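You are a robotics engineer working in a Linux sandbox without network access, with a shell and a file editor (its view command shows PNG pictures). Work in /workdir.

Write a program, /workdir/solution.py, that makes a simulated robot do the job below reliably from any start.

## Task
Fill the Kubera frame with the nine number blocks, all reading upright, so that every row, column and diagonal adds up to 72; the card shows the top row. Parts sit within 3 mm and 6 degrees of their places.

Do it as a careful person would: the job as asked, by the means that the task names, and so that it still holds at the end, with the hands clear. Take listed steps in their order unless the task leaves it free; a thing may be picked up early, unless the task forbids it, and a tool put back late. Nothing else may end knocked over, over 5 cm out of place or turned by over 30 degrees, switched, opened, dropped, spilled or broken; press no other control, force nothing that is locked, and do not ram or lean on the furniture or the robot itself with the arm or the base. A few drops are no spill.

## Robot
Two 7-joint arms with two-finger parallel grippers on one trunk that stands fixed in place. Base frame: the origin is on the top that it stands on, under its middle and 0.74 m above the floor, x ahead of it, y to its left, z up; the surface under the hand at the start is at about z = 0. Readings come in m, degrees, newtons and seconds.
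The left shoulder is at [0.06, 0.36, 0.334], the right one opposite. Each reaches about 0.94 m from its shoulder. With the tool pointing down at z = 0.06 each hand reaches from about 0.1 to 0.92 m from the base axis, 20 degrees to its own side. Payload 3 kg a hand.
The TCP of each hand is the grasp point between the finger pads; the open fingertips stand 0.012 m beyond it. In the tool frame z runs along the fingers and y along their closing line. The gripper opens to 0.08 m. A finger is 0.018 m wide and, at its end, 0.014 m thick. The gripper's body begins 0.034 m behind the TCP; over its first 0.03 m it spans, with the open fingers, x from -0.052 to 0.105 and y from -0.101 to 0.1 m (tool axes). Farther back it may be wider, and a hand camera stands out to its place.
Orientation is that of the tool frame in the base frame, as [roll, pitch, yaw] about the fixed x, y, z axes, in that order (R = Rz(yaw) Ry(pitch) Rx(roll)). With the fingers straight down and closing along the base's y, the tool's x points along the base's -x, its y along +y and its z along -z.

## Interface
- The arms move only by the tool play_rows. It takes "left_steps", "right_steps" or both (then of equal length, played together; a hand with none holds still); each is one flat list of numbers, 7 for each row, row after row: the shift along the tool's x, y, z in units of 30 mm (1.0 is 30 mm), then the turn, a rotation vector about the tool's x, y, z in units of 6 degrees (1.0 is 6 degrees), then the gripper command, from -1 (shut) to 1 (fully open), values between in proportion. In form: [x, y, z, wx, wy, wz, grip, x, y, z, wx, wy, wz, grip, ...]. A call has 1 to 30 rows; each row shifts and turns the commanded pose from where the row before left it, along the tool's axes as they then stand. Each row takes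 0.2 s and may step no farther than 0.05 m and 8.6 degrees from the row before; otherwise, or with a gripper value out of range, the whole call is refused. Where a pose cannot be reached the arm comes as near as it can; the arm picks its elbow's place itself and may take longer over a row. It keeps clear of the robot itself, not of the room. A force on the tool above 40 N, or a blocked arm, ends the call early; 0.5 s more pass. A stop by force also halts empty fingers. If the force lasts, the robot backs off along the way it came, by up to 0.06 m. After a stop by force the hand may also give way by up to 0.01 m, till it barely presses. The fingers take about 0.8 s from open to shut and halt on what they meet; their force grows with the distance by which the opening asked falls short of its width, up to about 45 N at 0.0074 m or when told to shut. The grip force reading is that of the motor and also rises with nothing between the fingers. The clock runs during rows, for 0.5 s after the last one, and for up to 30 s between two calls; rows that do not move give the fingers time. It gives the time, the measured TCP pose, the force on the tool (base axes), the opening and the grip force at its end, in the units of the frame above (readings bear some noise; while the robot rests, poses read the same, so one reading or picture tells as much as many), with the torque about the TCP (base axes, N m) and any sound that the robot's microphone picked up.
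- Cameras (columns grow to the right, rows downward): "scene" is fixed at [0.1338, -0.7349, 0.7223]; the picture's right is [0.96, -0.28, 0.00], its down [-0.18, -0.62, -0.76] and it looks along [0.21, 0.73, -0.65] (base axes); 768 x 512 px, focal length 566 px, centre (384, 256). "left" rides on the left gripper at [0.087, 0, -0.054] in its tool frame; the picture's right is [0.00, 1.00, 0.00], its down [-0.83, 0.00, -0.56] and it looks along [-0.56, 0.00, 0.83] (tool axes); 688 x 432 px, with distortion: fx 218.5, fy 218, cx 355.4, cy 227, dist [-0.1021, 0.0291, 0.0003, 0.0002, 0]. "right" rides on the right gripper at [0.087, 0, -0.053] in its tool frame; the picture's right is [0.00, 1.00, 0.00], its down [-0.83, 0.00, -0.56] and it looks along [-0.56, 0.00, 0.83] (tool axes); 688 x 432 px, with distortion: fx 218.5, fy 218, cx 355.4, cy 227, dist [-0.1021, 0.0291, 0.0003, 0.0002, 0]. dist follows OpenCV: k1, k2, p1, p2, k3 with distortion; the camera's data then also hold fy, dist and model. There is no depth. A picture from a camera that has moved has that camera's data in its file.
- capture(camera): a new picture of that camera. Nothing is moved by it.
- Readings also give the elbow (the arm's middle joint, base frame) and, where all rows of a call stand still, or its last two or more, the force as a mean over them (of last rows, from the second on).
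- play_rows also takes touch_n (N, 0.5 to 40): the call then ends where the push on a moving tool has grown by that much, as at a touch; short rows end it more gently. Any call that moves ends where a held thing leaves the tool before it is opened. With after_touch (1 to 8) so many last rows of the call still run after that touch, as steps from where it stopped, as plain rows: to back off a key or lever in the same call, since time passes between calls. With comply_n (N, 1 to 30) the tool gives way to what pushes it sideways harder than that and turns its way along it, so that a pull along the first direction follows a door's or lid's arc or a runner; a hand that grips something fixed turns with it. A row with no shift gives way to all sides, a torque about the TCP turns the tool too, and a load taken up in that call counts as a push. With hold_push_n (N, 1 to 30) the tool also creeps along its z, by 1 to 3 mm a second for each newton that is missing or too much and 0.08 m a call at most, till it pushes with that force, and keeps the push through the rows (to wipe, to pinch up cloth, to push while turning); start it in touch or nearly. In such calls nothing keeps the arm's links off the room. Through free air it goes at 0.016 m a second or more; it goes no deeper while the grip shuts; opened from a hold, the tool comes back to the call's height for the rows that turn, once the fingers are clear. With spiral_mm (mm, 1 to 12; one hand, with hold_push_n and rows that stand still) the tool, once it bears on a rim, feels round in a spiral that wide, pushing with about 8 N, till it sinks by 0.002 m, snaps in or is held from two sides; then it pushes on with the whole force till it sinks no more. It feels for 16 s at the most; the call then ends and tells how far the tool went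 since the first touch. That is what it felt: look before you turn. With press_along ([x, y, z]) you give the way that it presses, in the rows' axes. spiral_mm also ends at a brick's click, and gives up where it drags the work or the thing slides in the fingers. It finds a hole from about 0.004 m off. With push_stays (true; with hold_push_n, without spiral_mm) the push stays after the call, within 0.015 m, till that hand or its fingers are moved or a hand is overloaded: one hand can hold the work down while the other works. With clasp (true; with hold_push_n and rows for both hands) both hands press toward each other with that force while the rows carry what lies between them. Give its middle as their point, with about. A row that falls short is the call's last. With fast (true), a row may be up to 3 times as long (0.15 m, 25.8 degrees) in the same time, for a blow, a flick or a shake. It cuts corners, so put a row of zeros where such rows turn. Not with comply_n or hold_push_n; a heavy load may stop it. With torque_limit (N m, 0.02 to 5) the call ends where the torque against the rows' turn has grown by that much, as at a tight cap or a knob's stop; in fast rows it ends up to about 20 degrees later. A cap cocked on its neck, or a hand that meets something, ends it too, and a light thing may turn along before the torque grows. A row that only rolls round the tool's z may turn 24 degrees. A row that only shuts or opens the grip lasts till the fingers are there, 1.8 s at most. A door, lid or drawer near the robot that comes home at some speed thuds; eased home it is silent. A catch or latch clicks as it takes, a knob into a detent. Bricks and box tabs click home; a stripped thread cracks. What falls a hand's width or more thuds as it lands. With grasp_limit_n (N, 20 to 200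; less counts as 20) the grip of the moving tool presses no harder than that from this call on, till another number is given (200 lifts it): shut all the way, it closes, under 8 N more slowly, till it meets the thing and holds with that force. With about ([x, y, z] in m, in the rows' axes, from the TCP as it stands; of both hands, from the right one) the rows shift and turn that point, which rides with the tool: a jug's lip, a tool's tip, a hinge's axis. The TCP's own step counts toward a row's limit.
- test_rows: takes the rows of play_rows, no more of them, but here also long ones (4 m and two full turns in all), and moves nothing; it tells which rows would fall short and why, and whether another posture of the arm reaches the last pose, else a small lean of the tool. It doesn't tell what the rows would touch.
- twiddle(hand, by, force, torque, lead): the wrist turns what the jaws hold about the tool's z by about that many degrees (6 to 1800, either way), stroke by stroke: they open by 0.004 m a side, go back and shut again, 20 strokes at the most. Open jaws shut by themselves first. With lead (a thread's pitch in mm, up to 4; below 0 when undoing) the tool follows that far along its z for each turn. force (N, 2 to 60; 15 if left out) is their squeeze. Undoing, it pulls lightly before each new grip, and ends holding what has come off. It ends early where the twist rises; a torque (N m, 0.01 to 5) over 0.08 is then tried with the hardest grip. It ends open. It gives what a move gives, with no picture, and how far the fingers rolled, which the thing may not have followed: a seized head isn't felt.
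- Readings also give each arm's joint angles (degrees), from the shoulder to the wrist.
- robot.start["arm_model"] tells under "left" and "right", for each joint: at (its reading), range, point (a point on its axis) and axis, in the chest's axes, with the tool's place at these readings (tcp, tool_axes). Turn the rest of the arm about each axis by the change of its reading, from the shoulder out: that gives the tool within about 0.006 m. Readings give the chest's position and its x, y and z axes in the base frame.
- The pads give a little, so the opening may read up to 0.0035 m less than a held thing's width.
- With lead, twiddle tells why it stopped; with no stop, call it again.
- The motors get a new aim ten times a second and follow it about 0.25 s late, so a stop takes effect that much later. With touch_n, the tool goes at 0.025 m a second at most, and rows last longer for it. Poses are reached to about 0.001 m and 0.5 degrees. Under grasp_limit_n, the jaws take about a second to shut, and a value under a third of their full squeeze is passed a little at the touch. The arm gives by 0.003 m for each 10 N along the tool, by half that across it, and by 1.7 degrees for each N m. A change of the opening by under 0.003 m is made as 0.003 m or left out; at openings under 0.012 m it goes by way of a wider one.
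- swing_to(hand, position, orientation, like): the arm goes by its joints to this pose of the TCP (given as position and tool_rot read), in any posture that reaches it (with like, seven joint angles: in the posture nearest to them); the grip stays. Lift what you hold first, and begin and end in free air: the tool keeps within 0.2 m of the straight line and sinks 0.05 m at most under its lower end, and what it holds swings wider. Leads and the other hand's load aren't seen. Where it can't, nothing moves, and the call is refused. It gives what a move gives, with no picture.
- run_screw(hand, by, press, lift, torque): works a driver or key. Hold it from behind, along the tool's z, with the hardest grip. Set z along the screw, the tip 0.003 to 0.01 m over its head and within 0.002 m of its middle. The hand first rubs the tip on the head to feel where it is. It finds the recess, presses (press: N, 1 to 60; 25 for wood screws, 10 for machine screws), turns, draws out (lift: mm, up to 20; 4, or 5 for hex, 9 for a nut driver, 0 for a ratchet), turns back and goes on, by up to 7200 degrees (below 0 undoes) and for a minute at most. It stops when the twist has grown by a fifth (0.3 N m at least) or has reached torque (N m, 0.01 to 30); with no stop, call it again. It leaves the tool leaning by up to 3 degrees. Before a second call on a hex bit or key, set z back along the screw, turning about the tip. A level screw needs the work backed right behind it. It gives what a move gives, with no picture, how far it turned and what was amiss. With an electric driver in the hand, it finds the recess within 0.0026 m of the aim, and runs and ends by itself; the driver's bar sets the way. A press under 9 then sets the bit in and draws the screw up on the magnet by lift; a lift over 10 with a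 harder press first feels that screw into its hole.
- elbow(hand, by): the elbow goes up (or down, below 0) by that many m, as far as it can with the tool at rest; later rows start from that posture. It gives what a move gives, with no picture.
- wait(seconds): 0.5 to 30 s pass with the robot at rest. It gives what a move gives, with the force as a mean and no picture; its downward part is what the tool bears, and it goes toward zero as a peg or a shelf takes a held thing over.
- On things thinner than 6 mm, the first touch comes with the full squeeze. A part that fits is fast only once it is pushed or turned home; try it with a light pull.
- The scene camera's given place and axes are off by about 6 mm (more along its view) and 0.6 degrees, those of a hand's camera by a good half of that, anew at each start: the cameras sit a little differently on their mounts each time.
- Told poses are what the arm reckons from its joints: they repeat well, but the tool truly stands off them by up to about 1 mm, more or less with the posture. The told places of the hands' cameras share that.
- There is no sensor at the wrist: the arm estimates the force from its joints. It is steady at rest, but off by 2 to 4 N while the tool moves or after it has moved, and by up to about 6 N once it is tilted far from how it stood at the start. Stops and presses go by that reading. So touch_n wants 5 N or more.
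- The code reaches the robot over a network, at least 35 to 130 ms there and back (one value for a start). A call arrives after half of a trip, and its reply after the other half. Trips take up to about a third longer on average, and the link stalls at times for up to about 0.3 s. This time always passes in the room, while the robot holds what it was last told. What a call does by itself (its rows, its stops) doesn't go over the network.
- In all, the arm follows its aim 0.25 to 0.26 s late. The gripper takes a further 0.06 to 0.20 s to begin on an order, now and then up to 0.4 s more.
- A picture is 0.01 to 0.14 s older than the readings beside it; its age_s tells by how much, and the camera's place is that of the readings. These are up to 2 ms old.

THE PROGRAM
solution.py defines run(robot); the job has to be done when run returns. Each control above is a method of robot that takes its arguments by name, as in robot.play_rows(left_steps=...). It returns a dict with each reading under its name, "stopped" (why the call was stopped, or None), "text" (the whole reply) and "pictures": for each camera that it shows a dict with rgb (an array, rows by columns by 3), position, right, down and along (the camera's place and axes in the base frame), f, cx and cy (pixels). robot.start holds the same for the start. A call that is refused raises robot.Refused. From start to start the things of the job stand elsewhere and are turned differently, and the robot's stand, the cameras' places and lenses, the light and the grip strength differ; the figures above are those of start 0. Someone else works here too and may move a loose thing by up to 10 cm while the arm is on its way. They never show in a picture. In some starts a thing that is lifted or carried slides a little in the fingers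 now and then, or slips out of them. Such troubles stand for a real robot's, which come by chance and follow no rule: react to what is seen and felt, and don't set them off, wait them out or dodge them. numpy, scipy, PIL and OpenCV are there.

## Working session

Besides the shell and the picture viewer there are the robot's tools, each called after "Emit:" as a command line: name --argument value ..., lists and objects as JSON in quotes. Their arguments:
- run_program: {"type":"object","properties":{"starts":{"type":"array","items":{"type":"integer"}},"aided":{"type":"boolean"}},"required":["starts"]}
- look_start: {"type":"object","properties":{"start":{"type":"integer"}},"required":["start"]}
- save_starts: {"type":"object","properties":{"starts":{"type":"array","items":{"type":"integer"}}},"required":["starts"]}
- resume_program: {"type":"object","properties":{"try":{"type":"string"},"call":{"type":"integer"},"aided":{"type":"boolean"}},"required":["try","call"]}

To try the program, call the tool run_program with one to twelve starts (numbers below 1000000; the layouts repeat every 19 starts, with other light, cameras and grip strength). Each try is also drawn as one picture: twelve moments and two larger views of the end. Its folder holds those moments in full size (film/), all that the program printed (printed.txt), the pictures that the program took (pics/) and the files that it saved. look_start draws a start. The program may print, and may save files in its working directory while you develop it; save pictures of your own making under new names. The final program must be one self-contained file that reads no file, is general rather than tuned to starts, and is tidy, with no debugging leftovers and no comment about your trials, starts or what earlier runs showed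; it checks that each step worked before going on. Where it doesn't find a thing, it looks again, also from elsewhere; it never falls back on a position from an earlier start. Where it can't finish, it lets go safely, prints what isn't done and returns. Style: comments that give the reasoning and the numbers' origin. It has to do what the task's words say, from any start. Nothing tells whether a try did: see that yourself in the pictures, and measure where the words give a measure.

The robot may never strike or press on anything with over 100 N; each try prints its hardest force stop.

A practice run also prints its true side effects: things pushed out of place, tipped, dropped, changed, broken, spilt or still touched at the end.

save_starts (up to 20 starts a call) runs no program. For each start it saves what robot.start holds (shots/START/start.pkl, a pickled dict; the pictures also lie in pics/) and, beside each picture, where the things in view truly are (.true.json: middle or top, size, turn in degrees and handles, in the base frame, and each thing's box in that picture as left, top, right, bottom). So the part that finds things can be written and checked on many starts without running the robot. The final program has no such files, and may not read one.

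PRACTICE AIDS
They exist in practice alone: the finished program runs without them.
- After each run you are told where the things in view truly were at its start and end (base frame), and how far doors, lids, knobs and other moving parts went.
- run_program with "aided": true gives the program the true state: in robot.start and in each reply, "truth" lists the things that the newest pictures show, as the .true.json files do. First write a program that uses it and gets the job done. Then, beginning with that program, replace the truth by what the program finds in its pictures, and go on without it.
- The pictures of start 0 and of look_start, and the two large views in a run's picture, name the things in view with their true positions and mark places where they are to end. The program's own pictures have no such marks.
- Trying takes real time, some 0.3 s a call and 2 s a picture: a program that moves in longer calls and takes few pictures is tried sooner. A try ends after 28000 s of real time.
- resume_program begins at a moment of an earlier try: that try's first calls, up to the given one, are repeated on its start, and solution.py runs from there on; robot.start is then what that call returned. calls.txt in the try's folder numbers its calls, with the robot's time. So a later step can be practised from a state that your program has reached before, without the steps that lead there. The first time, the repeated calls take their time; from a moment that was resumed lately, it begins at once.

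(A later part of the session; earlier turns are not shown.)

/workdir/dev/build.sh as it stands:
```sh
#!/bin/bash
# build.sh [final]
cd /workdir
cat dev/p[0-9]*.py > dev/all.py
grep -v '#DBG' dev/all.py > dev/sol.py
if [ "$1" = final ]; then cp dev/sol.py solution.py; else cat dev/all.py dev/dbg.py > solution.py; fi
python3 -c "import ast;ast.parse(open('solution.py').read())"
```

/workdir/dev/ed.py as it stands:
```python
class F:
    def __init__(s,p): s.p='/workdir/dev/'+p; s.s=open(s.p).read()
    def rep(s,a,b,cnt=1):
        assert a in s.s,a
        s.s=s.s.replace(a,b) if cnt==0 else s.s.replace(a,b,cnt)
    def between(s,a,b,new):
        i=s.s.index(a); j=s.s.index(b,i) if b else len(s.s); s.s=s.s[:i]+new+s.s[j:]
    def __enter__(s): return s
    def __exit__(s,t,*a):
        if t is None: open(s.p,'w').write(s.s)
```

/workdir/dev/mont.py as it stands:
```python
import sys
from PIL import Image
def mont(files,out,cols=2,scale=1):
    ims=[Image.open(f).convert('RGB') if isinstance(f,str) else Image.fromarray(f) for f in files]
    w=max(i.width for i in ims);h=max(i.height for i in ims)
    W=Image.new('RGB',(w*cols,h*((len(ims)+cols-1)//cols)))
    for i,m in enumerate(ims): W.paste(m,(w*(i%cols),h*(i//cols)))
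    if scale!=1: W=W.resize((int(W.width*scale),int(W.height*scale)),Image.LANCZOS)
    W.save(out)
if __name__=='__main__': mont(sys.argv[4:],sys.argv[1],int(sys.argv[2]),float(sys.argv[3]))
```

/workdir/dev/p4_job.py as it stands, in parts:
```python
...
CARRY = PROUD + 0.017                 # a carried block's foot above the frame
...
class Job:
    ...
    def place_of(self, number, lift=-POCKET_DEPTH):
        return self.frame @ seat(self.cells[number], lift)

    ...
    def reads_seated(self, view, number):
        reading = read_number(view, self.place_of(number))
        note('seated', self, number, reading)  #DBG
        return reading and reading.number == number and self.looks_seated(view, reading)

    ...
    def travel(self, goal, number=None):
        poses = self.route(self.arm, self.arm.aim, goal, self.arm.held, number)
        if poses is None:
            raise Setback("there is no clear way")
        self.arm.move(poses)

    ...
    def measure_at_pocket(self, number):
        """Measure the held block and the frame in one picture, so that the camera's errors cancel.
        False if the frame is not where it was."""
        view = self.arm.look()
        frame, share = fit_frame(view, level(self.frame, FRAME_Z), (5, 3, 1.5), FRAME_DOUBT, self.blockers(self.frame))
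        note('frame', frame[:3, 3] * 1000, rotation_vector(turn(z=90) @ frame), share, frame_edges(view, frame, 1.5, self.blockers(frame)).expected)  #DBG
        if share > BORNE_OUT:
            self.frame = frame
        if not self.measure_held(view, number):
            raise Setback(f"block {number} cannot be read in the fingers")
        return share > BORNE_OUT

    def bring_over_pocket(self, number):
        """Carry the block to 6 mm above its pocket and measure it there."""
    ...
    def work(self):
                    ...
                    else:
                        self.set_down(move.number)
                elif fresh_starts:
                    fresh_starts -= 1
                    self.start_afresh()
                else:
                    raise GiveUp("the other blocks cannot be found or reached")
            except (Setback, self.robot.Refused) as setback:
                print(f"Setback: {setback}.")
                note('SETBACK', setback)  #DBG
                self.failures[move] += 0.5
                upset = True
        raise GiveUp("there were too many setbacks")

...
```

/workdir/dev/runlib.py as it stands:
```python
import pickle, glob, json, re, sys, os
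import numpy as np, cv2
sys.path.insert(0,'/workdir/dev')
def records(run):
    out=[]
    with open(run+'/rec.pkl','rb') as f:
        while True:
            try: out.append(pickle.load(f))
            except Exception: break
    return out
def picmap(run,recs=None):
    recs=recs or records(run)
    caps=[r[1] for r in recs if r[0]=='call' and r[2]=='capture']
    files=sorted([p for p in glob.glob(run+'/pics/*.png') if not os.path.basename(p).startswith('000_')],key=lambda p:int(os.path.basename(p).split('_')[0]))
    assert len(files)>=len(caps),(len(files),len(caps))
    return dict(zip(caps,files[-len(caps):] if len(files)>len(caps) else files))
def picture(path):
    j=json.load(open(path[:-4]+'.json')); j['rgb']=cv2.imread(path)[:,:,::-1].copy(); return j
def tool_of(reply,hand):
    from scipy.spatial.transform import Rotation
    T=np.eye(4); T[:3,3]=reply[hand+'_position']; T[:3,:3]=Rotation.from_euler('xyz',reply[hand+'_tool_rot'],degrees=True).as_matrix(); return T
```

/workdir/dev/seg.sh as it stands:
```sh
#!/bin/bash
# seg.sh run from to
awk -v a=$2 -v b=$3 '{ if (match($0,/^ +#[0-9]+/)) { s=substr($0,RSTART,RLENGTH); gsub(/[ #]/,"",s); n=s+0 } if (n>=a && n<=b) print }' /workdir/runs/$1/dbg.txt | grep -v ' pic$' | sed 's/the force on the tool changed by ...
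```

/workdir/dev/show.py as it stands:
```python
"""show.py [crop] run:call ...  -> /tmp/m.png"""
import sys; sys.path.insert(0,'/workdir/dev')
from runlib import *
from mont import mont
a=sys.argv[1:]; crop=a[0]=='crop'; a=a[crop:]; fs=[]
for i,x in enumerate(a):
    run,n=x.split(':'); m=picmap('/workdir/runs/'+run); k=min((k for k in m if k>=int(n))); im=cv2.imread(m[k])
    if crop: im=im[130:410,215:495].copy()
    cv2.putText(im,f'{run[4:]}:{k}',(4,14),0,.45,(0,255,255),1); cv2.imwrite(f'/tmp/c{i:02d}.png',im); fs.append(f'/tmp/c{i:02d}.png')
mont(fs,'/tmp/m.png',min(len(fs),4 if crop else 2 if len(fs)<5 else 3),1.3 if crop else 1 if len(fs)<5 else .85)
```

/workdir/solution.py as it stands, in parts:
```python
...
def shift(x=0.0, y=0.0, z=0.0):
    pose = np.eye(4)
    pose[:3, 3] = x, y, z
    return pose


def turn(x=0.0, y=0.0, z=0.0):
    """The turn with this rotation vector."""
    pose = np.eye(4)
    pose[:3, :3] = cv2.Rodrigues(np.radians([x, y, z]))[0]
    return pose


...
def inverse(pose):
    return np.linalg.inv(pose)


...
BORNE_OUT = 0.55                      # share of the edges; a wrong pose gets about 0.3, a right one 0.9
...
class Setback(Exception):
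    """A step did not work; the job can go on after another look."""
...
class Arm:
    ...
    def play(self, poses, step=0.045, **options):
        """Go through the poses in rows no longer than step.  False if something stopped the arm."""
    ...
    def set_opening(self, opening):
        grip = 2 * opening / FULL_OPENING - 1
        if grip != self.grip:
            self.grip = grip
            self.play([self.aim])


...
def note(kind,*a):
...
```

Emit:
run_program --starts '[190,192,199,201,202,203,204,206,208]' --aided true

```text
start 190: the program ran to its end; ended at 497 s after 302 calls; force stops 0; side effects: none; picture: runs/015_start190/film.png
truly, at the start (base frame, m): kubera frame middle [0.335, -0.085, 0.021], turned -90.0 degrees; red number block middle [0.359, -0.294, 0.024], turned -24.0 degrees; white number block middle [0.429, 0.206, 0.02], turned 47.0 degrees; green number block middle [0.457, -0.229, 0.024], turned -143.0 degrees; blue number block middle [0.417, 0.137, 0.024], turned 82.0 degrees; yellow number block middle [0.339, -0.371, 0.021], turned 30.0 degrees; purple number block middle [0.354, 0.09, 0.024], turned -160.0 degrees; orange number block middle [0.371, -0.223, 0.024], turned 48.0 degrees; pink number block middle [0.419, 0.06, 0.024], turned -102.0 degrees; number square card middle [0.605, -0.083, 0.133], turned -88.0 degrees; grey felt board middle [0.335, -0.085, 0.005], turned -90.0 degrees
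truly, at the end (base frame, m): kubera frame middle [0.335, -0.085, 0.021], turned -90.0 degrees; red number block middle [0.38, -0.028, 0.036], turned -90.0 degrees; white number block middle [0.38, -0.085, 0.036], turned -90.0 degrees; green number block middle [0.38, -0.142, 0.036], turned -90.0 degrees; blue number block middle [0.323, -0.028, 0.036], turned -90.0 degrees; yellow number block middle [0.323, -0.085, 0.036], turned -90.0 degrees; purple number block middle [0.322, -0.142, 0.036], turned -90.0 degrees; orange number block middle [0.266, -0.028, 0.036], turned -89.0 degrees; black number block middle [0.266, -0.085, 0.036], turned -90.0 degrees; pink number block middle [0.265, -0.142, 0.036], turned -90.0 degrees
Setback: the block left the fingers.
Setback: the block left the fingers.
Setback: the block left the fingers.
The square is complete.

start 192: the program ran to its end; ended at 612 s after 385 calls; force stops 0; side effects: none; picture: runs/015_start192/film.png
truly, at the start (base frame, m): kubera frame middle [0.326, -0.188, 0.021], turned -90.0 degrees; red number block middle [0.394, -0.41, 0.024], turned -69.0 degrees; white number block middle [0.215, 0.033, 0.024], turned 81.0 degrees; green number block middle [0.408, -0.333, 0.024], turned 173.0 degrees; blue number block middle [0.36, 0.026, 0.024], turned 158.0 degrees; yellow number block middle [0.196, -0.475, 0.021], turned 42.0 degrees; purple number block middle [0.446, 0.03, 0.024], turned 42.0 degrees; orange number block middle [0.335, -0.325, 0.024], turned -60.0 degrees; black number block middle [0.364, 0.103, 0.019], turned 85.0 degrees; pink number block middle [0.43, -0.054, 0.024], turned 13.0 degrees; number square card middle [0.582, -0.228,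 0.133], turned -92.0 degrees; grey felt board middle [0.326, -0.188, 0.005], turned -90.0 degrees
truly, at the end (base frame, m): kubera frame middle [0.326, -0.188, 0.021], turned -90.0 degrees; red number block middle [0.37, -0.131, 0.036], turned -90.0 degrees; white number block middle [0.37, -0.188, 0.036], turned -90.0 degrees; green number block middle [0.37, -0.245, 0.036], turned -89.0 degrees; blue number block middle [0.313, -0.13, 0.036], turned -90.0 degrees; yellow number block middle [0.313, -0.188, 0.036], turned -90.0 degrees; purple number block middle [0.313, -0.245, 0.036], turned -90.0 degrees; orange number block middle [0.257, -0.131, 0.036], turned -89.0 degrees; black number block middle [0.257, -0.187, 0.036], turned -90.0 degrees; pink number block middle [0.257, -0.245, 0.036], turned -90.0 degrees
Setback: the block left the fingers.
Setback: the block left the fingers.
Setback: the block left the fingers.
Setback: the block left the fingers.
The square is complete.

start 199: the program ran to its end; ended at 509 s after 322 calls; force stops 0; side effects: none; picture: runs/015_start199/film.png
truly, at the start (base frame, m): kubera frame middle [0.328, -0.123, 0.021], turned -90.0 degrees; red number block middle [0.328, -0.345, 0.024], turned -6.0 degrees; white number block middle [0.436, 0.156, 0.022], turned 10.0 degrees; green number block middle [0.434, -0.298, 0.024], turned 58.0 degrees; blue number block middle [0.391, 0.081, 0.024], turned 170.0 degrees; purple number block middle [0.331, 0.022, 0.024], turned -170.0 degrees; orange number block middle [0.344, -0.27, 0.024], turned 127.0 degrees; pink number block middle [0.424, 0.011, 0.024], turned 77.0 degrees; number square card middle [0.593, -0.131, 0.133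], turned -89.0 degrees; grey felt board middle [0.328, -0.123, 0.005], turned -90.0 degrees
truly, at the end (base frame, m): kubera frame middle [0.328, -0.123, 0.021], turned -90.0 degrees; red number block middle [0.373, -0.066, 0.036], turned -90.0 degrees; white number block middle [0.373, -0.123, 0.036], turned -90.0 degrees; green number block middle [0.374, -0.18, 0.036], turned -90.0 degrees; blue number block middle [0.316, -0.066, 0.036], turned -90.0 degrees; yellow number block middle [0.317, -0.123, 0.036], turned -90.0 degrees; purple number block middle [0.316, -0.18, 0.036], turned -90.0 degrees; orange number block middle [0.259, -0.066, 0.036], turned -90.0 degrees; black number block middle [0.259, -0.123, 0.036], turned -89.0 degrees; pink number block middle [0.259, -0.18, 0.036], turned -90.0 degrees
Setback: block 24 could not be brought to its pocket.
The square is complete.

start 201: the program ran to its end; ended at 499 s after 301 calls; force stops 0; side effects: none; picture: runs/015_start201/film.png
truly, at the start (base frame, m): kubera frame middle [0.328, -0.089, 0.021], turned -88.0 degrees; red number block middle [0.369, -0.313, 0.024], turned -15.0 degrees; white number block middle [0.2, 0.103, 0.024], turned 73.0 degrees; green number block middle [0.361, -0.227, 0.024], turned 28.0 degrees; blue number block middle [0.383, 0.127, 0.024], turned -32.0 degrees; yellow number block middle [0.228, -0.379, 0.02], turned 173.0 degrees; purple number block middle [0.33, 0.04, 0.024], turned 180.0 degrees; orange number block middle [0.43, -0.305, 0.024], turned 102.0 degrees; black number block middle [0.295, 0.103, 0.024], turned 63.0 degrees; pink number block middle [0.408, 0.059, 0.024], turned -100.0 degrees; number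 square card middle [0.595, -0.089, 0.133], turned -87.0 degrees; grey felt board middle [0.328, -0.089, 0.005], turned -88.0 degrees
truly, at the end (base frame, m): kubera frame middle [0.328, -0.089, 0.021], turned -88.0 degrees; red number block middle [0.372, -0.03, 0.036], turned -89.0 degrees; white number block middle [0.373, -0.087, 0.036], turned -88.0 degrees; green number block middle [0.375, -0.145, 0.036], turned -88.0 degrees; blue number block middle [0.315, -0.032, 0.036], turned -88.0 degrees; yellow number block middle [0.316, -0.089, 0.036], turned -89.0 degrees; purple number block middle [0.317, -0.146, 0.036], turned -89.0 degrees; orange number block middle [0.258, -0.034, 0.036], turned -88.0 degrees; black number block middle [0.259, -0.091, 0.036], turned -88.0 degrees; pink number block middle [0.26, -0.148, 0.036], turned -88.0 degrees
The square is complete.

start 202: the program ran to its end; ended at 557 s after 362 calls; force stops 0; side effects: none; picture: runs/015_start202/film.png
truly, at the start (base frame, m): kubera frame middle [0.27, -0.107, 0.021], turned -90.0 degrees; red number block middle [0.387, -0.315, 0.024], turned -55.0 degrees; white number block middle [0.165, 0.118, 0.024], turned -72.0 degrees; green number block middle [0.369, -0.244, 0.024], turned 174.0 degrees; blue number block middle [0.364, 0.123, 0.024], turned 83.0 degrees; yellow number block middle [0.185, -0.285, 0.024], turned 69.0 degrees; purple number block middle [0.265, 0.058, 0.024], turned 149.0 degrees; orange number block middle [0.272, -0.297, 0.024], turned 96.0 degrees; black number block middle [0.422, 0.214, 0.015], turned 132.0 degrees; pink number block middle [0.351, 0.059, 0.024], turned 92.0 degrees; number square card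 middle [0.543, -0.165, 0.133], turned -93.0 degrees; grey felt board middle [0.285, -0.1, 0.005], turned -89.0 degrees
truly, at the end (base frame, m): kubera frame middle [0.27, -0.107, 0.021], turned -90.0 degrees; red number block middle [0.315, -0.05, 0.036], turned -91.0 degrees; white number block middle [0.315, -0.107, 0.036], turned -90.0 degrees; green number block middle [0.315, -0.165, 0.036], turned -90.0 degrees; blue number block middle [0.258, -0.05, 0.036], turned -90.0 degrees; yellow number block middle [0.258, -0.107, 0.036], turned -90.0 degrees; purple number block middle [0.258, -0.164, 0.036], turned -90.0 degrees; orange number block middle [0.201, -0.05, 0.036], turned -90.0 degrees; black number block middle [0.201, -0.108, 0.036], turned -90.0 degrees; pink number block middle [0.201, -0.165, 0.036], turned -90.0 degrees
Setback: the block left the fingers.
Setback: the block left the fingers.
Setback: the block left the fingers.
Setback: the block left the fingers.
The square is complete.

start 203: the program ran to its end; ended at 472 s after 308 calls; force stops 0; side effects: none; picture: runs/015_start203/film.png
truly, at the start (base frame, m): kubera frame middle [0.335, -0.185, 0.021], turned -90.0 degrees; red number block middle [0.363, -0.411, 0.024], turned -54.0 degrees; white number block middle [0.269, -0.002, 0.024], turned 178.0 degrees; green number block middle [0.417, -0.33, 0.024], turned 173.0 degrees; blue number block middle [0.439, 0.027, 0.024], turned -68.0 degrees; yellow number block middle [0.188, -0.398, 0.02], turned 168.0 degrees; purple number block middle [0.337, -0.008, 0.024], turned 96.0 degrees; orange number block middle [0.456, -0.411, 0.024], turned -8.0 degrees; black number block middle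 [0.198, 0.072, 0.022], turned -138.0 degrees; pink number block middle [0.419, -0.04, 0.024], turned -102.0 degrees; number square card middle [0.611, -0.132, 0.133], turned -89.0 degrees; grey felt board middle [0.335, -0.185, 0.005], turned -90.0 degrees
truly, at the end (base frame, m): kubera frame middle [0.335, -0.185, 0.021], turned -90.0 degrees; red number block middle [0.379, -0.128, 0.036], turned -90.0 degrees; white number block middle [0.38, -0.185, 0.036], turned -90.0 degrees; green number block middle [0.38, -0.242, 0.036], turned -90.0 degrees; blue number block middle [0.322, -0.128, 0.036], turned -90.0 degrees; yellow number block middle [0.323, -0.186, 0.036], turned -90.0 degrees; purple number block middle [0.323, -0.242, 0.036], turned -90.0 degrees; orange number block middle [0.266, -0.129, 0.036], turned -90.0 degrees; black number block middle [0.265, -0.186, 0.036], turned -90.0 degrees; pink number block middle [0.266, -0.242, 0.036], turned -90.0 degrees
The square is complete.

start 204: the program ran to its end; ended at 496 s after 307 calls; force stops 0; side effects: none; picture: runs/015_start204/film.png
truly, at the start (base frame, m): kubera frame middle [0.291, -0.142, 0.021], turned -91.0 degrees; red number block middle [0.364, -0.353, 0.024], turned -3.0 degrees; white number block middle [0.168, 0.063, 0.024], turned -72.0 degrees; green number block middle [0.371, -0.288, 0.024], turned 172.0 degrees; blue number block middle [0.339, 0.086, 0.024], turned 34.0 degrees; yellow number block middle [0.212, -0.328, 0.024], turned 68.0 degrees; purple number block middle [0.313, 0.014, 0.024], turned 16.0 degrees; orange number block middle [0.282, -0.346, 0.024], turned -64.0 degrees; black number block middle [0.421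, 0.151, 0.02], turned 127.0 degrees; pink number block middle [0.388, 0.006, 0.024], turned -107.0 degrees; number square card middle [0.553, -0.165, 0.133], turned -87.0 degrees
truly, at the end (base frame, m): kubera frame middle [0.29, -0.142, 0.021], turned -91.0 degrees; red number block middle [0.336, -0.086, 0.036], turned -91.0 degrees; white number block middle [0.335, -0.143, 0.036], turned -91.0 degrees; green number block middle [0.334, -0.2, 0.036], turned -91.0 degrees; blue number block middle [0.28, -0.085, 0.036], turned -91.0 degrees; yellow number block middle [0.278, -0.142, 0.036], turned -91.0 degrees; purple number block middle [0.278, -0.199, 0.036], turned -91.0 degrees; orange number block middle [0.222, -0.084, 0.036], turned -90.0 degrees; black number block middle [0.221, -0.141, 0.036], turned -90.0 degrees; pink number block middle [0.22, -0.198, 0.036], turned -91.0 degrees
Setback: block 24 is not where it was.
The square is complete.

start 206: the program ran to its end; ended at 442 s after 284 calls; force stops 0; side effects: none; picture: runs/015_start206/film.png
truly, at the start (base frame, m): kubera frame middle [0.335, 0.015, 0.021], turned -90.0 degrees; red number block middle [0.335, -0.207, 0.024], turned -6.0 degrees; white number block middle [0.441, 0.271, 0.024], turned 33.0 degrees; green number block middle [0.397, -0.163, 0.024], turned 74.0 degrees; blue number block middle [0.316, 0.236, 0.024], turned -4.0 degrees; purple number block middle [0.337, 0.16, 0.024], turned -170.0 degrees; orange number block middle [0.331, -0.13, 0.024], turned -80.0 degrees; black number block middle [0.211, 0.247, 0.024], turned 81.0 degrees; pink number block middle [0.432, 0.158, 0.024], turned -48.0 degrees; number square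 card middle [0.608, -0.023, 0.133], turned -92.0 degrees; grey felt board middle [0.335, 0.015, 0.005], turned -90.0 degrees
truly, at the end (base frame, m): kubera frame middle [0.335, 0.015, 0.021], turned -90.0 degrees; red number block middle [0.38, 0.072, 0.036], turned -90.0 degrees; white number block middle [0.38, 0.015, 0.036], turned -90.0 degrees; green number block middle [0.38, -0.042, 0.036], turned -90.0 degrees; blue number block middle [0.323, 0.072, 0.036], turned -90.0 degrees; yellow number block middle [0.323, 0.015, 0.036], turned -90.0 degrees; purple number block middle [0.323, -0.042, 0.036], turned -90.0 degrees; orange number block middle [0.266, 0.072, 0.036], turned -89.0 degrees; black number block middle [0.266, 0.015, 0.036], turned -90.0 degrees; pink number block middle [0.266, -0.042, 0.036], turned -90.0 degrees
The square is complete.

start 208: the program ran to its end; ended at 466 s after 295 calls; force stops 0; side effects: none; picture: runs/015_start208/film.png
truly, at the start (base frame, m): kubera frame middle [0.374, -0.074, 0.021], turned 89.0 degrees; red number block middle [0.366, -0.312, 0.024], turned -68.0 degrees; white number block middle [0.253, 0.114, 0.024], turned 133.0 degrees; green number block middle [0.351, -0.246, 0.024], turned -88.0 degrees; blue number block middle [0.417, 0.137, 0.024], turned 82.0 degrees; yellow number block middle [0.209, -0.376, 0.02], turned 133.0 degrees; purple number block middle [0.351, 0.091, 0.024], turned -41.0 degrees; orange number block middle [0.454, -0.312, 0.024], turned -57.0 degrees; black number block middle [0.332, 0.169, 0.024], turned 153.0 degrees; pink number block middle [0.419, 0.06, 0.024], turned -102.0 degrees; number square card middle [0.603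, -0.101, 0.133], turned -90.0 degrees; grey felt board middle [0.335, -0.085, 0.005], turned -90.0 degrees
truly, at the end (base frame, m): kubera frame middle [0.374, -0.074, 0.021], turned 88.0 degrees; red number block middle [0.328, -0.129, 0.036], turned 88.0 degrees; white number block middle [0.33, -0.073, 0.036], turned 88.0 degrees; green number block middle [0.332, -0.015, 0.036], turned 88.0 degrees; blue number block middle [0.385, -0.131, 0.036], turned 88.0 degrees; yellow number block middle [0.387, -0.074, 0.036], turned 88.0 degrees; purple number block middle [0.388, -0.017, 0.036], turned 88.0 degrees; orange number block middle [0.442, -0.132, 0.036], turned 89.0 degrees; black number block middle [0.443, -0.076, 0.036], turned 88.0 degrees; pink number block middle [0.445, -0.019, 0.036], turned 88.0 degrees
Setback: block 26 is not where it was.
The square is complete.
```

```bash
cd /workdir; python3 dev/rep.py 015
```

```text
015_start190  None 23l <#32 moved 23> {#33 NOTE stopped in row 4 (left hand): the held thing left the tool; the commanded pose is now the measured on} [#33 the block left the fingers] 21l. 27l. 23l <#94 moved 23> {#95 NOTE stopped in row 4 (left hand): the held thing left the tool; the commanded pose is now the measured on} [#95 the block left the fingers] 23l. 25lL30 {#132 NOTE stopped in row 4 (left hand): the held thing left the tool; the commanded pose is now the measured o} [#132 the block left the fingers] 25lL15. 26l. 20lL15. 22l. 28l. 24l(relay90) 24ls. => The square is complete.
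015_start192  None 23l. 25lL15 [#59 the block left the fingers] 25l. 27rL15. 21lL15s. 26l {#168 NOTE stopped in row 4 (left hand): the held thing left the tool; the commanded pose is now the measured o} [#168 the block left the fingers] 22l {#182 NOTE stopped in row 4 (left hand): the held thing left the tool; the commanded pose is now the measured o} [#182 the block left the fingers] 22lL15. 26l <#220 moved 26> {#221 NOTE stopped in row 4 (left hand): the held thing left the tool; the commanded pose is now the measured o} [#221 the block left the fingers] 26rL15. 20r. 28r(relay0) 28l. 24rL40(relay270) 24ls. => The square is complete.
015_start199  None 25l. 23l. 27l. 21lL15s. 26l. 22l. 28lL15. 20l(relay270) 20ls. 24lL-15(relay135) 24ls [#282 block 24 could not be brought to its pocket] 24ls. => The square is complete.
015_start201  None 25l. 23l. 27l. 21l. 26lx. 22l. 20r. 28r. 24rL30s. => The square is complete.
015_start202  None 23lx. 21l. 27lL30. 25lL15s. 22l. 26l [#155 the block left the fingers] 20r. 28rL15 {#207 NOTE stopped in row 5 (right hand): the held thing left the tool; the commanded pose is now the measured } [#207 the block left the fingers]? 28rL30. 26r(relay225) {#249 NOTE stopped in row 4 (right hand): the held thing left the tool; the commanded pose is now the measured } [#249 the block left the fingers] 26rL15(relay225) 26l {#286 NOTE stopped in row 4 (left hand): the held thing left the tool; the commanded pose is now the measured o} [#286 the block left the fingers] 26lL15. 24lL-15(relay135) 24ls. => The square is complete.
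015_start203  None 21l. 25l. 27rL15. 23rL15. 22r. 20rL15. 26l. 28rL15.?? 24rL52(relay180) 24rs. => The square is complete.
015_start204  None 25l. 23l. 21l. 27l. 26l. 22l. 28lx. 20r(relay270) 20rsx. 24lL-15(relay90) <#266 moved 24> <#268 moved 24> [#270 block 24 is not where it was] 24ls. => The square is complete.
015_start206  None 25l. 27l. 21l. 23l. 20l. 22r. 26r. 28rs. 24r(relay0) 24rs. => The square is complete.
015_start208  None 27l. 25lx. 23lL15. 21ls. 22l <#123 moved 26>. 26l [#148 block 26 is not where it was] 20lL15. 26rx. 28rs. 24rL46(relay270) 24rs. => The square is complete.
```

```bash
cd /workdir && bash dev/seg.sh 015_start199 262 310 130 | grep -E 'frame|SETB|MOVE|NOTE'; bash dev/seg.sh 015_start204 254 272 150; grep -h '^  frame' runs/01[45]*/dbg.txt | awk '{print $(NF-1),$NF}' | sort -n | head -30 | tr '\n' ';'; echo; grep -h '^  frame' runs/01[45]*/dbg.txt | awk '{print $NF,$(NF-1)}' | sort -n | head -30 | tr '\n' ';'; python3 dev/show.py 015_start199:266 015_start199:268 015_start204:266 015_start204:270
```

```text
frame [316.38 -122.32 33.21] [-0.03 0.00 0.09] 0.837 48
frame [316.38 -122.32 33.00] [0.00 0.00 0.09] 0.000 14
frame [316.70 -122.43 33.00] [0.00 0.00 -0.05] 0.000 22
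frame [316.61 -122.35 33.00] [0.00 0.00 -0.08] 0.000 23
SETBACK block 24 could not be brought to its pocket
#288 NOTE stopped in row 11 (left hand): TOUCH
MOVE Move(number=24, hand='left', side=0, lean=0, depth=0.0075, direct=True)
frame [316.41 -122.72 33.51] [0.12 0.30 -0.46] 0.812 82
frame [316.72 -123.03 33.03] [-0.05 -0.02 -0.15] 0.875 64
#254  r t 413.300 [0.3361, -0.1432, 0.0646] 0.040 [3.4, -0.8, -0.1] [32, 7, 5, 163, -6, 10, 44]
#255  r t 414.400 [0.3352, -0.1426, 0.0648] 0.048 [1.6, -0.3, 1.3] [32, 7, 5, 164, -6, 10, 44]
#256  r t 415.600 [0.3352, -0.1426, 0.0967] 0.048 [-0.2, 0.0, 0.4] [31, -1, 7, 164, -1, 17, 40]
#257  r t 416.800 [0.3353, -0.1425, 0.0965] 0.000 [-0.2, -0.1, 0.4] [31, 0, 7, 164, -1, 17, 40]
#258  r t 419.800 [0.3361, -0.1436, 0.066] 0.000 [-0.2, -1.4, 0.5] [31, 7, 6, 164, -6, 10, 44]
#259  r t 421.700 [0.3361, -0.1436, 0.0632] 0.000 [-1.2, -1.8, 1.6] [31, 7, 5, 163, -6, 10, 44]
#259 NOTE stopped in row 6 (right hand): TOUCH
press -0.612 [-1.20 -1.80 1.60]
#260  r t 422.900 [0.3347, -0.1436, 0.1092] 0.000 [0.4, -1.6, 1.6] [31, -4, 8, 165, 0, 19, 39]
#261  r t 424.100 [0.3349, -0.1435, 0.1091] 0.058 [0.4, -1.7, 1.5] [31, -4, 8, 165, 0, 19, 39]
seated 20 20 0.9803022 [-0.23 0.03 -0.04] [0.04 0.36 0.26]
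#264  r t 429.200 [0.4181, -0.439, 0.6608] 0.058 [-0.4, -0.5, 0.9] [18, -26, -19, 94, -9, 111, -2]
#265  r t 430.000 [0.4181, -0.439, 0.6607] 0.058 [-0.3, -0.6, 0.9] [18, -26, -19, 94, -9, 111, -2]
#266  r t 431.100 [0.4181, -0.439, 0.6607] 0.080 [-0.4, -0.6, 0.9] [18, -26, -19, 94, -9, 111, -2]
MOVE Move(number=24, hand='left', side=90, lean=-15, depth=0.015, direct=False)
TRUTH moved 24 [0.212, -0.328, 0.024] [0.232, -0.293, 0.024] 69.000
#268  l t 437.500 [0.208, -0.3316, 0.0982] 0.080 [-0.3, 2.8, 1.1] [61, 51, 19, 77, -3, 62, -126]
TRUTH moved 24 [0.232, -0.293, 0.024] [0.24, -0.28, 0.024] 69.000
#269  l t 438.700 [0.2089, -0.3316, 0.0985] 0.058 [-1.3, 2.6, 0.7] [61, 51, 19, 78, -3, 62, -126]
blocks 24:0.98,e2 missing []
SETBACK block 24 is not where it was
#271  l t 441.900 [0.209, -0.3316, 0.0985] 0.066 [-1.4, 2.6, 0.6] [61, 51, 19, 77, -3, 62, -126]
#272  l t 442.800 [0.2088, -0.3314, 0.1102] 0.066 [-1.1, 2.4, -0.5] [61, 50, 19, 78, -3, 63, -126]
0.000 14;0.000 22;0.000 23;0.625 46;0.660 50;0.687 54;0.702 123;0.708 47;0.711 121;0.739 119;0.745 49;0.755 105;0.755 50;0.764 54;0.767 104;0.772 58;0.772 58;0.783 83;0.785 195;0.786 131;0.792 54;0.801 191;0.805 154;0.806 102;0.806 170;0.808 172;0.812 82;0.814 97;0.816 48;0.817 105;
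14 0.000;22 0.000;23 0.000;41 0.927;43 0.857;43 0.930;44 0.932;45 0.822;45 0.978;46 0.625;47 0.708;48 0.816;48 0.833;48 0.837;49 0.745;50 0.660;50 0.755;51 0.862;51 0.983;53 0.911;54 0.687;54 0.764;54 0.792;55 0.945;56 0.930;57 0.877;58 0.772;58 0.772;58 0.983;62 0.918;
```

View /tmp/m.png

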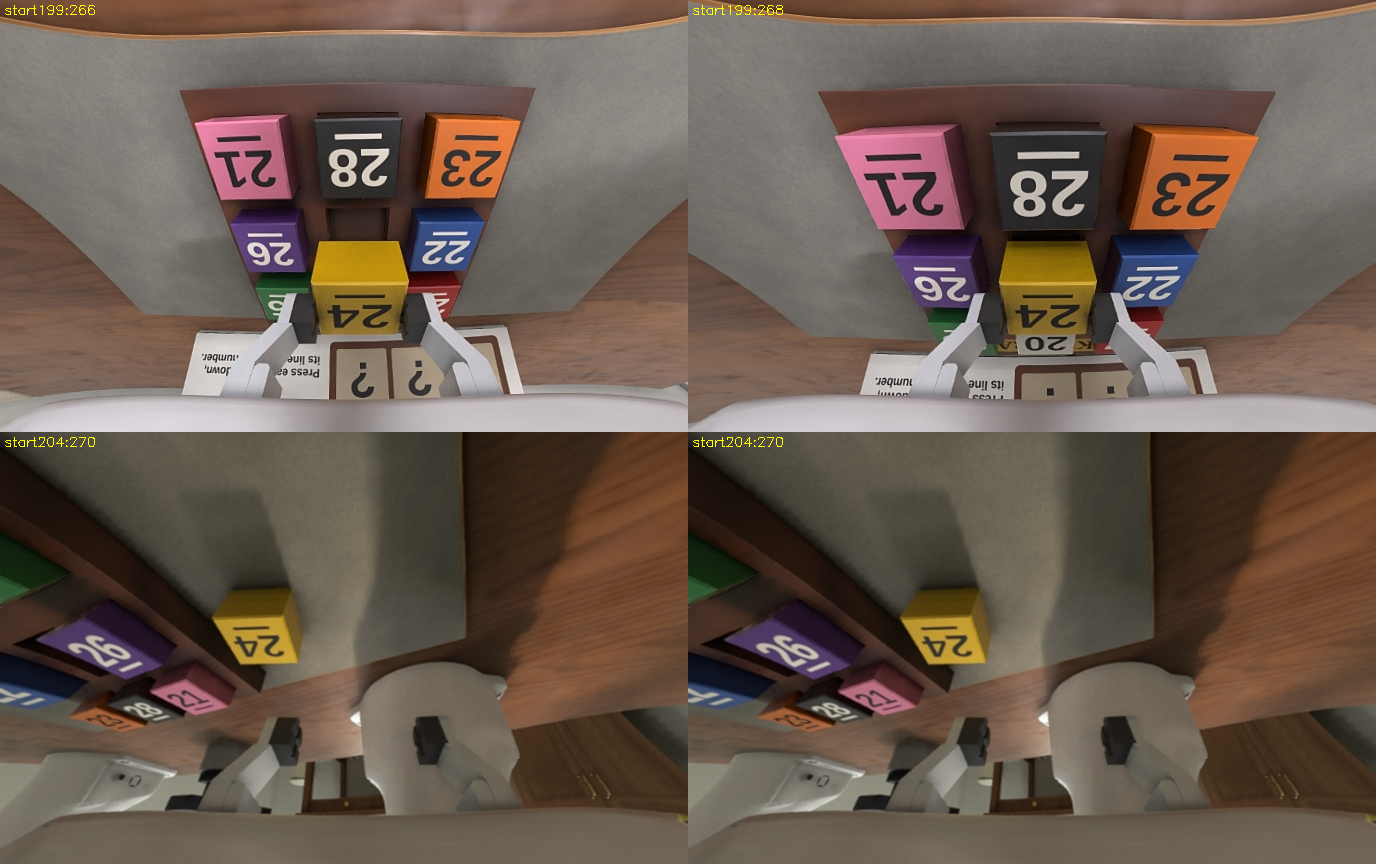

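```bash
cd /workdir/dev && python3 - <<'E'
from ed import F
with F('p4_job.py') as f:
    f.rep('''        return share > BORNE_OUT

''','''        # A nearly full frame shows few edges; then its blocks vouch for it.
        return share > BORNE_OUT or any(self.reads_seated(view, other) for other in self.seated)

''')
E
cat > hook_drop.py <<'E'

_orig=Job.bring_over_pocket; _H={'drops':Counter(),'rng':None,'moved':0}
def _hook(self,number):
    arm=self.arm
    if _H['rng'] is None: _H['rng']=np.random.default_rng(int(abs(arm.mount[0])*1e5))
    rng=_H['rng']
    if _H['drops'][number]<(4 if number==24 else 1) and (number==24 or rng.random()<.5):
        _H['drops'][number]+=1; a=rng.uniform(0,6.3); r=rng.uniform(0,.045 if number==24 else .08)
        goal=shift(r*np.cos(a),r*np.sin(a))@self.place_of(number,CARRY)@turn(z=rng.normal()*r*300)@inverse(arm.held)
        self.travel(goal); note('INJECT drop',number,r*1e3)
        held,arm.held=arm.held,None; arm.set_opening(.05); arm.play([shift(z=.012)@arm.aim]); arm.set_opening(0); arm.held=held
        t=_S['truth'][number]; note('INJECT lies',t['centre'],t['yaw'],t['tilt'])
        raise Setback(f'injected drop z={t["centre"][2]} tilt={t["tilt"]}')
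    if len(self.seated) in (2,7) and _H['moved']!=len(self.seated):
        _H['moved']=len(self.seated); a=rng.uniform(0,6.3); r=rng.uniform(.02,.07); note('INJECT frame',r*1e3)
        self.frame=self.frame@shift(r*np.cos(a),.4*r*np.sin(a))@turn(z=rng.uniform(-8,8))
    _orig(self,number)
Job.bring_over_pocket=_hook
E
cd .. && bash dev/build.sh && cat dev/hook_drop.py >> solution.py && sed -i 's/print(f"Setback: {setback}.")/pass/' solution.py
```

```text
(no output)
```

Emit:
run_program --starts '[213,224,226,227]' --aided true

```text
start 213: the program ran to its end; ended at 1645 s after 926 calls; force stops 0; side effects: none; picture: runs/016_start213/film.png
truly, at the start (base frame, m): kubera frame middle [0.368, -0.073, 0.021], turned -90.0 degrees; red number block middle [0.321, -0.296, 0.024], turned -51.0 degrees; white number block middle [0.21, -0.144, 0.024], turned 105.0 degrees; green number block middle [0.434, -0.256, 0.024], turned -170.0 degrees; blue number block middle [0.383, 0.162, 0.024], turned 149.0 degrees; yellow number block middle [0.222, -0.256, 0.024], turned -98.0 degrees; purple number block middle [0.338, 0.077, 0.024], turned -170.0 degrees; orange number block middle [0.351, -0.213, 0.024], turned 140.0 degrees; black number block middle [0.223, 0.093, 0.024], turned -142.0 degrees; pink number block middle [0.405, 0.08, 0.024], turned 137.0 degrees; number square card middle [0.6, -0.035, 0.133], turned -88.0 degrees; grey felt board middle [0.336, -0.068, 0.005], turned -90.0 degrees
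truly, at the end (base frame, m): kubera frame middle [0.368, -0.073, 0.021], turned -90.0 degrees; red number block middle [0.413, -0.016, 0.036], turned -90.0 degrees; white number block middle [0.413, -0.073, 0.036], turned -90.0 degrees; green number block middle [0.413, -0.13, 0.036], turned -89.0 degrees; blue number block middle [0.356, -0.016, 0.036], turned -90.0 degrees; yellow number block middle [0.356, -0.073, 0.036], turned -91.0 degrees; purple number block middle [0.357, -0.13, 0.036], turned -90.0 degrees; orange number block middle [0.299, -0.016, 0.036], turned -90.0 degrees; black number block middle [0.299, -0.074, 0.036], turned -90.0 degrees; pink number block middle [0.299, -0.13, 0.036], turned -90.0 degrees
The square is complete.

start 224: the program ran to its end; ended at 1474 s after 829 calls; force stops 0; side effects: none; picture: runs/016_start224/film.png
truly, at the start (base frame, m): kubera frame middle [0.237, 0.001, 0.021], turned -89.0 degrees; red number block middle [0.347, -0.142, 0.024], turned -168.0 degrees; white number block middle [0.152, 0.145, 0.024], turned -83.0 degrees; green number block middle [0.269, -0.13, 0.024], turned -16.0 degrees; blue number block middle [0.268, 0.219, 0.024], turned -1.0 degrees; yellow number block middle [0.162, -0.144, 0.024], turned 0.0 degrees; purple number block middle [0.236, 0.146, 0.024], turned -169.0 degrees; orange number block middle [0.348, -0.211, 0.024], turned -49.0 degrees; black number block middle [0.16, 0.211, 0.024], turned 160.0 degrees; pink number block middle [0.318, 0.148, 0.024], turned -101.0 degrees; number square card middle [0.509, 0.113, 0.133], turned -89.0 degrees; door lever middle [0.672, 0.861, 0.281], turned to -0.0 degrees (shut 0.0, open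 40.0); grey felt board middle [0.237, 0.001, 0.005], turned -89.0 degrees
truly, at the end (base frame, m): kubera frame middle [0.237, 0.001, 0.021], turned -89.0 degrees; red number block middle [0.281, 0.059, 0.036], turned -89.0 degrees; white number block middle [0.282, 0.003, 0.036], turned -88.0 degrees; green number block middle [0.283, -0.054, 0.036], turned -89.0 degrees; blue number block middle [0.224, 0.058, 0.036], turned -89.0 degrees; yellow number block middle [0.225, 0.001, 0.036], turned -89.0 degrees; purple number block middle [0.227, -0.056, 0.036], turned -89.0 degrees; orange number block middle [0.167, 0.056, 0.036], turned -89.0 degrees; black number block middle [0.168, 0.0, 0.036], turned -89.0 degrees; pink number block middle [0.17, -0.058, 0.036], turned -88.0 degrees
truly, parts that move: door lever turns from 0 (shut) to 40 (open) degrees: -0 at the start, -0 to -0 on the way, -0 at the end
The square is complete.

start 226: the program ran to its end; ended at 1667 s after 838 calls; force stops 0; side effects: none; picture: runs/016_start226/film.png
truly, at the start (base frame, m): kubera frame middle [0.285, -0.185, 0.021], turned -90.0 degrees; red number block middle [0.285, -0.407, 0.024], turned -6.0 degrees; white number block middle [0.136, 0.009, 0.019], turned 89.0 degrees; green number block middle [0.361, -0.359, 0.024], turned 64.0 degrees; blue number block middle [0.349, 0.035, 0.024], turned 58.0 degrees; yellow number block middle [0.368, -0.425, 0.024], turned -75.0 degrees; purple number block middle [0.271, 0.01, 0.024], turned -109.0 degrees; orange number block middle [0.281, -0.344, 0.024], turned -169.0 degrees; black number block middle [0.263, 0.098, 0.021], turned 80.0 degrees; pink number block middle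 [0.354, -0.045, 0.024], turned -43.0 degrees; number square card middle [0.545, -0.133, 0.133], turned -93.0 degrees; grey felt board middle [0.285, -0.185, 0.005], turned -90.0 degrees
truly, at the end (base frame, m): kubera frame middle [0.285, -0.185, 0.021], turned -90.0 degrees; red number block middle [0.33, -0.128, 0.036], turned -90.0 degrees; white number block middle [0.33, -0.185, 0.036], turned -90.0 degrees; green number block middle [0.33, -0.242, 0.036], turned -90.0 degrees; blue number block middle [0.273, -0.128, 0.036], turned -90.0 degrees; yellow number block middle [0.273, -0.189, 0.042], turned -17.0 degrees; purple number block middle [0.273, -0.242, 0.036], turned -90.0 degrees; orange number block middle [0.216, -0.128, 0.036], turned -90.0 degrees; black number block middle [0.216, -0.185, 0.036], turned -90.0 degrees; pink number block middle [0.216, -0.242, 0.036], turned -90.0 degrees
Cannot go on: the other blocks cannot be found or reached.
Not done: blocks [24] are not in their pockets.

start 227: the program ran to its end; ended at 740 s after 448 calls; force stops 0; side effects: none; picture: runs/016_start227/film.png
truly, at the start (base frame, m): kubera frame middle [0.374, -0.074, 0.021], turned 88.0 degrees; red number block middle [0.366, -0.312, 0.024], turned -68.0 degrees; white number block middle [0.253, 0.114, 0.024], turned 133.0 degrees; green number block middle [0.351, -0.246, 0.024], turned -88.0 degrees; blue number block middle [0.417, 0.137, 0.024], turned 82.0 degrees; yellow number block middle [0.209, -0.376, 0.02], turned 133.0 degrees; purple number block middle [0.351, 0.091, 0.024], turned -41.0 degrees; orange number block middle [0.454, -0.312, 0.024], turned -58.0 degrees; black number block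 middle [0.332, 0.169, 0.024], turned 153.0 degrees; pink number block middle [0.419, 0.06, 0.024], turned -102.0 degrees; number square card middle [0.603, -0.101, 0.133], turned -90.0 degrees
truly, at the end (base frame, m): kubera frame middle [0.374, -0.074, 0.021], turned 88.0 degrees; red number block middle [0.328, -0.129, 0.036], turned 88.0 degrees; white number block middle [0.329, -0.073, 0.036], turned 88.0 degrees; green number block middle [0.331, -0.016, 0.036], turned 88.0 degrees; blue number block middle [0.385, -0.131, 0.036], turned 88.0 degrees; yellow number block middle [0.387, -0.074, 0.041], turned 88.0 degrees; purple number block middle [0.388, -0.017, 0.036], turned 89.0 degrees; orange number block middle [0.442, -0.133, 0.036], turned 88.0 degrees; black number block middle [0.443, -0.075, 0.036], turned 89.0 degrees; pink number block middle [0.445, -0.019, 0.036], turned 89.0 degrees
Cannot go on: the other blocks cannot be found or reached.
Not done: blocks [24] are not in their pockets.
```

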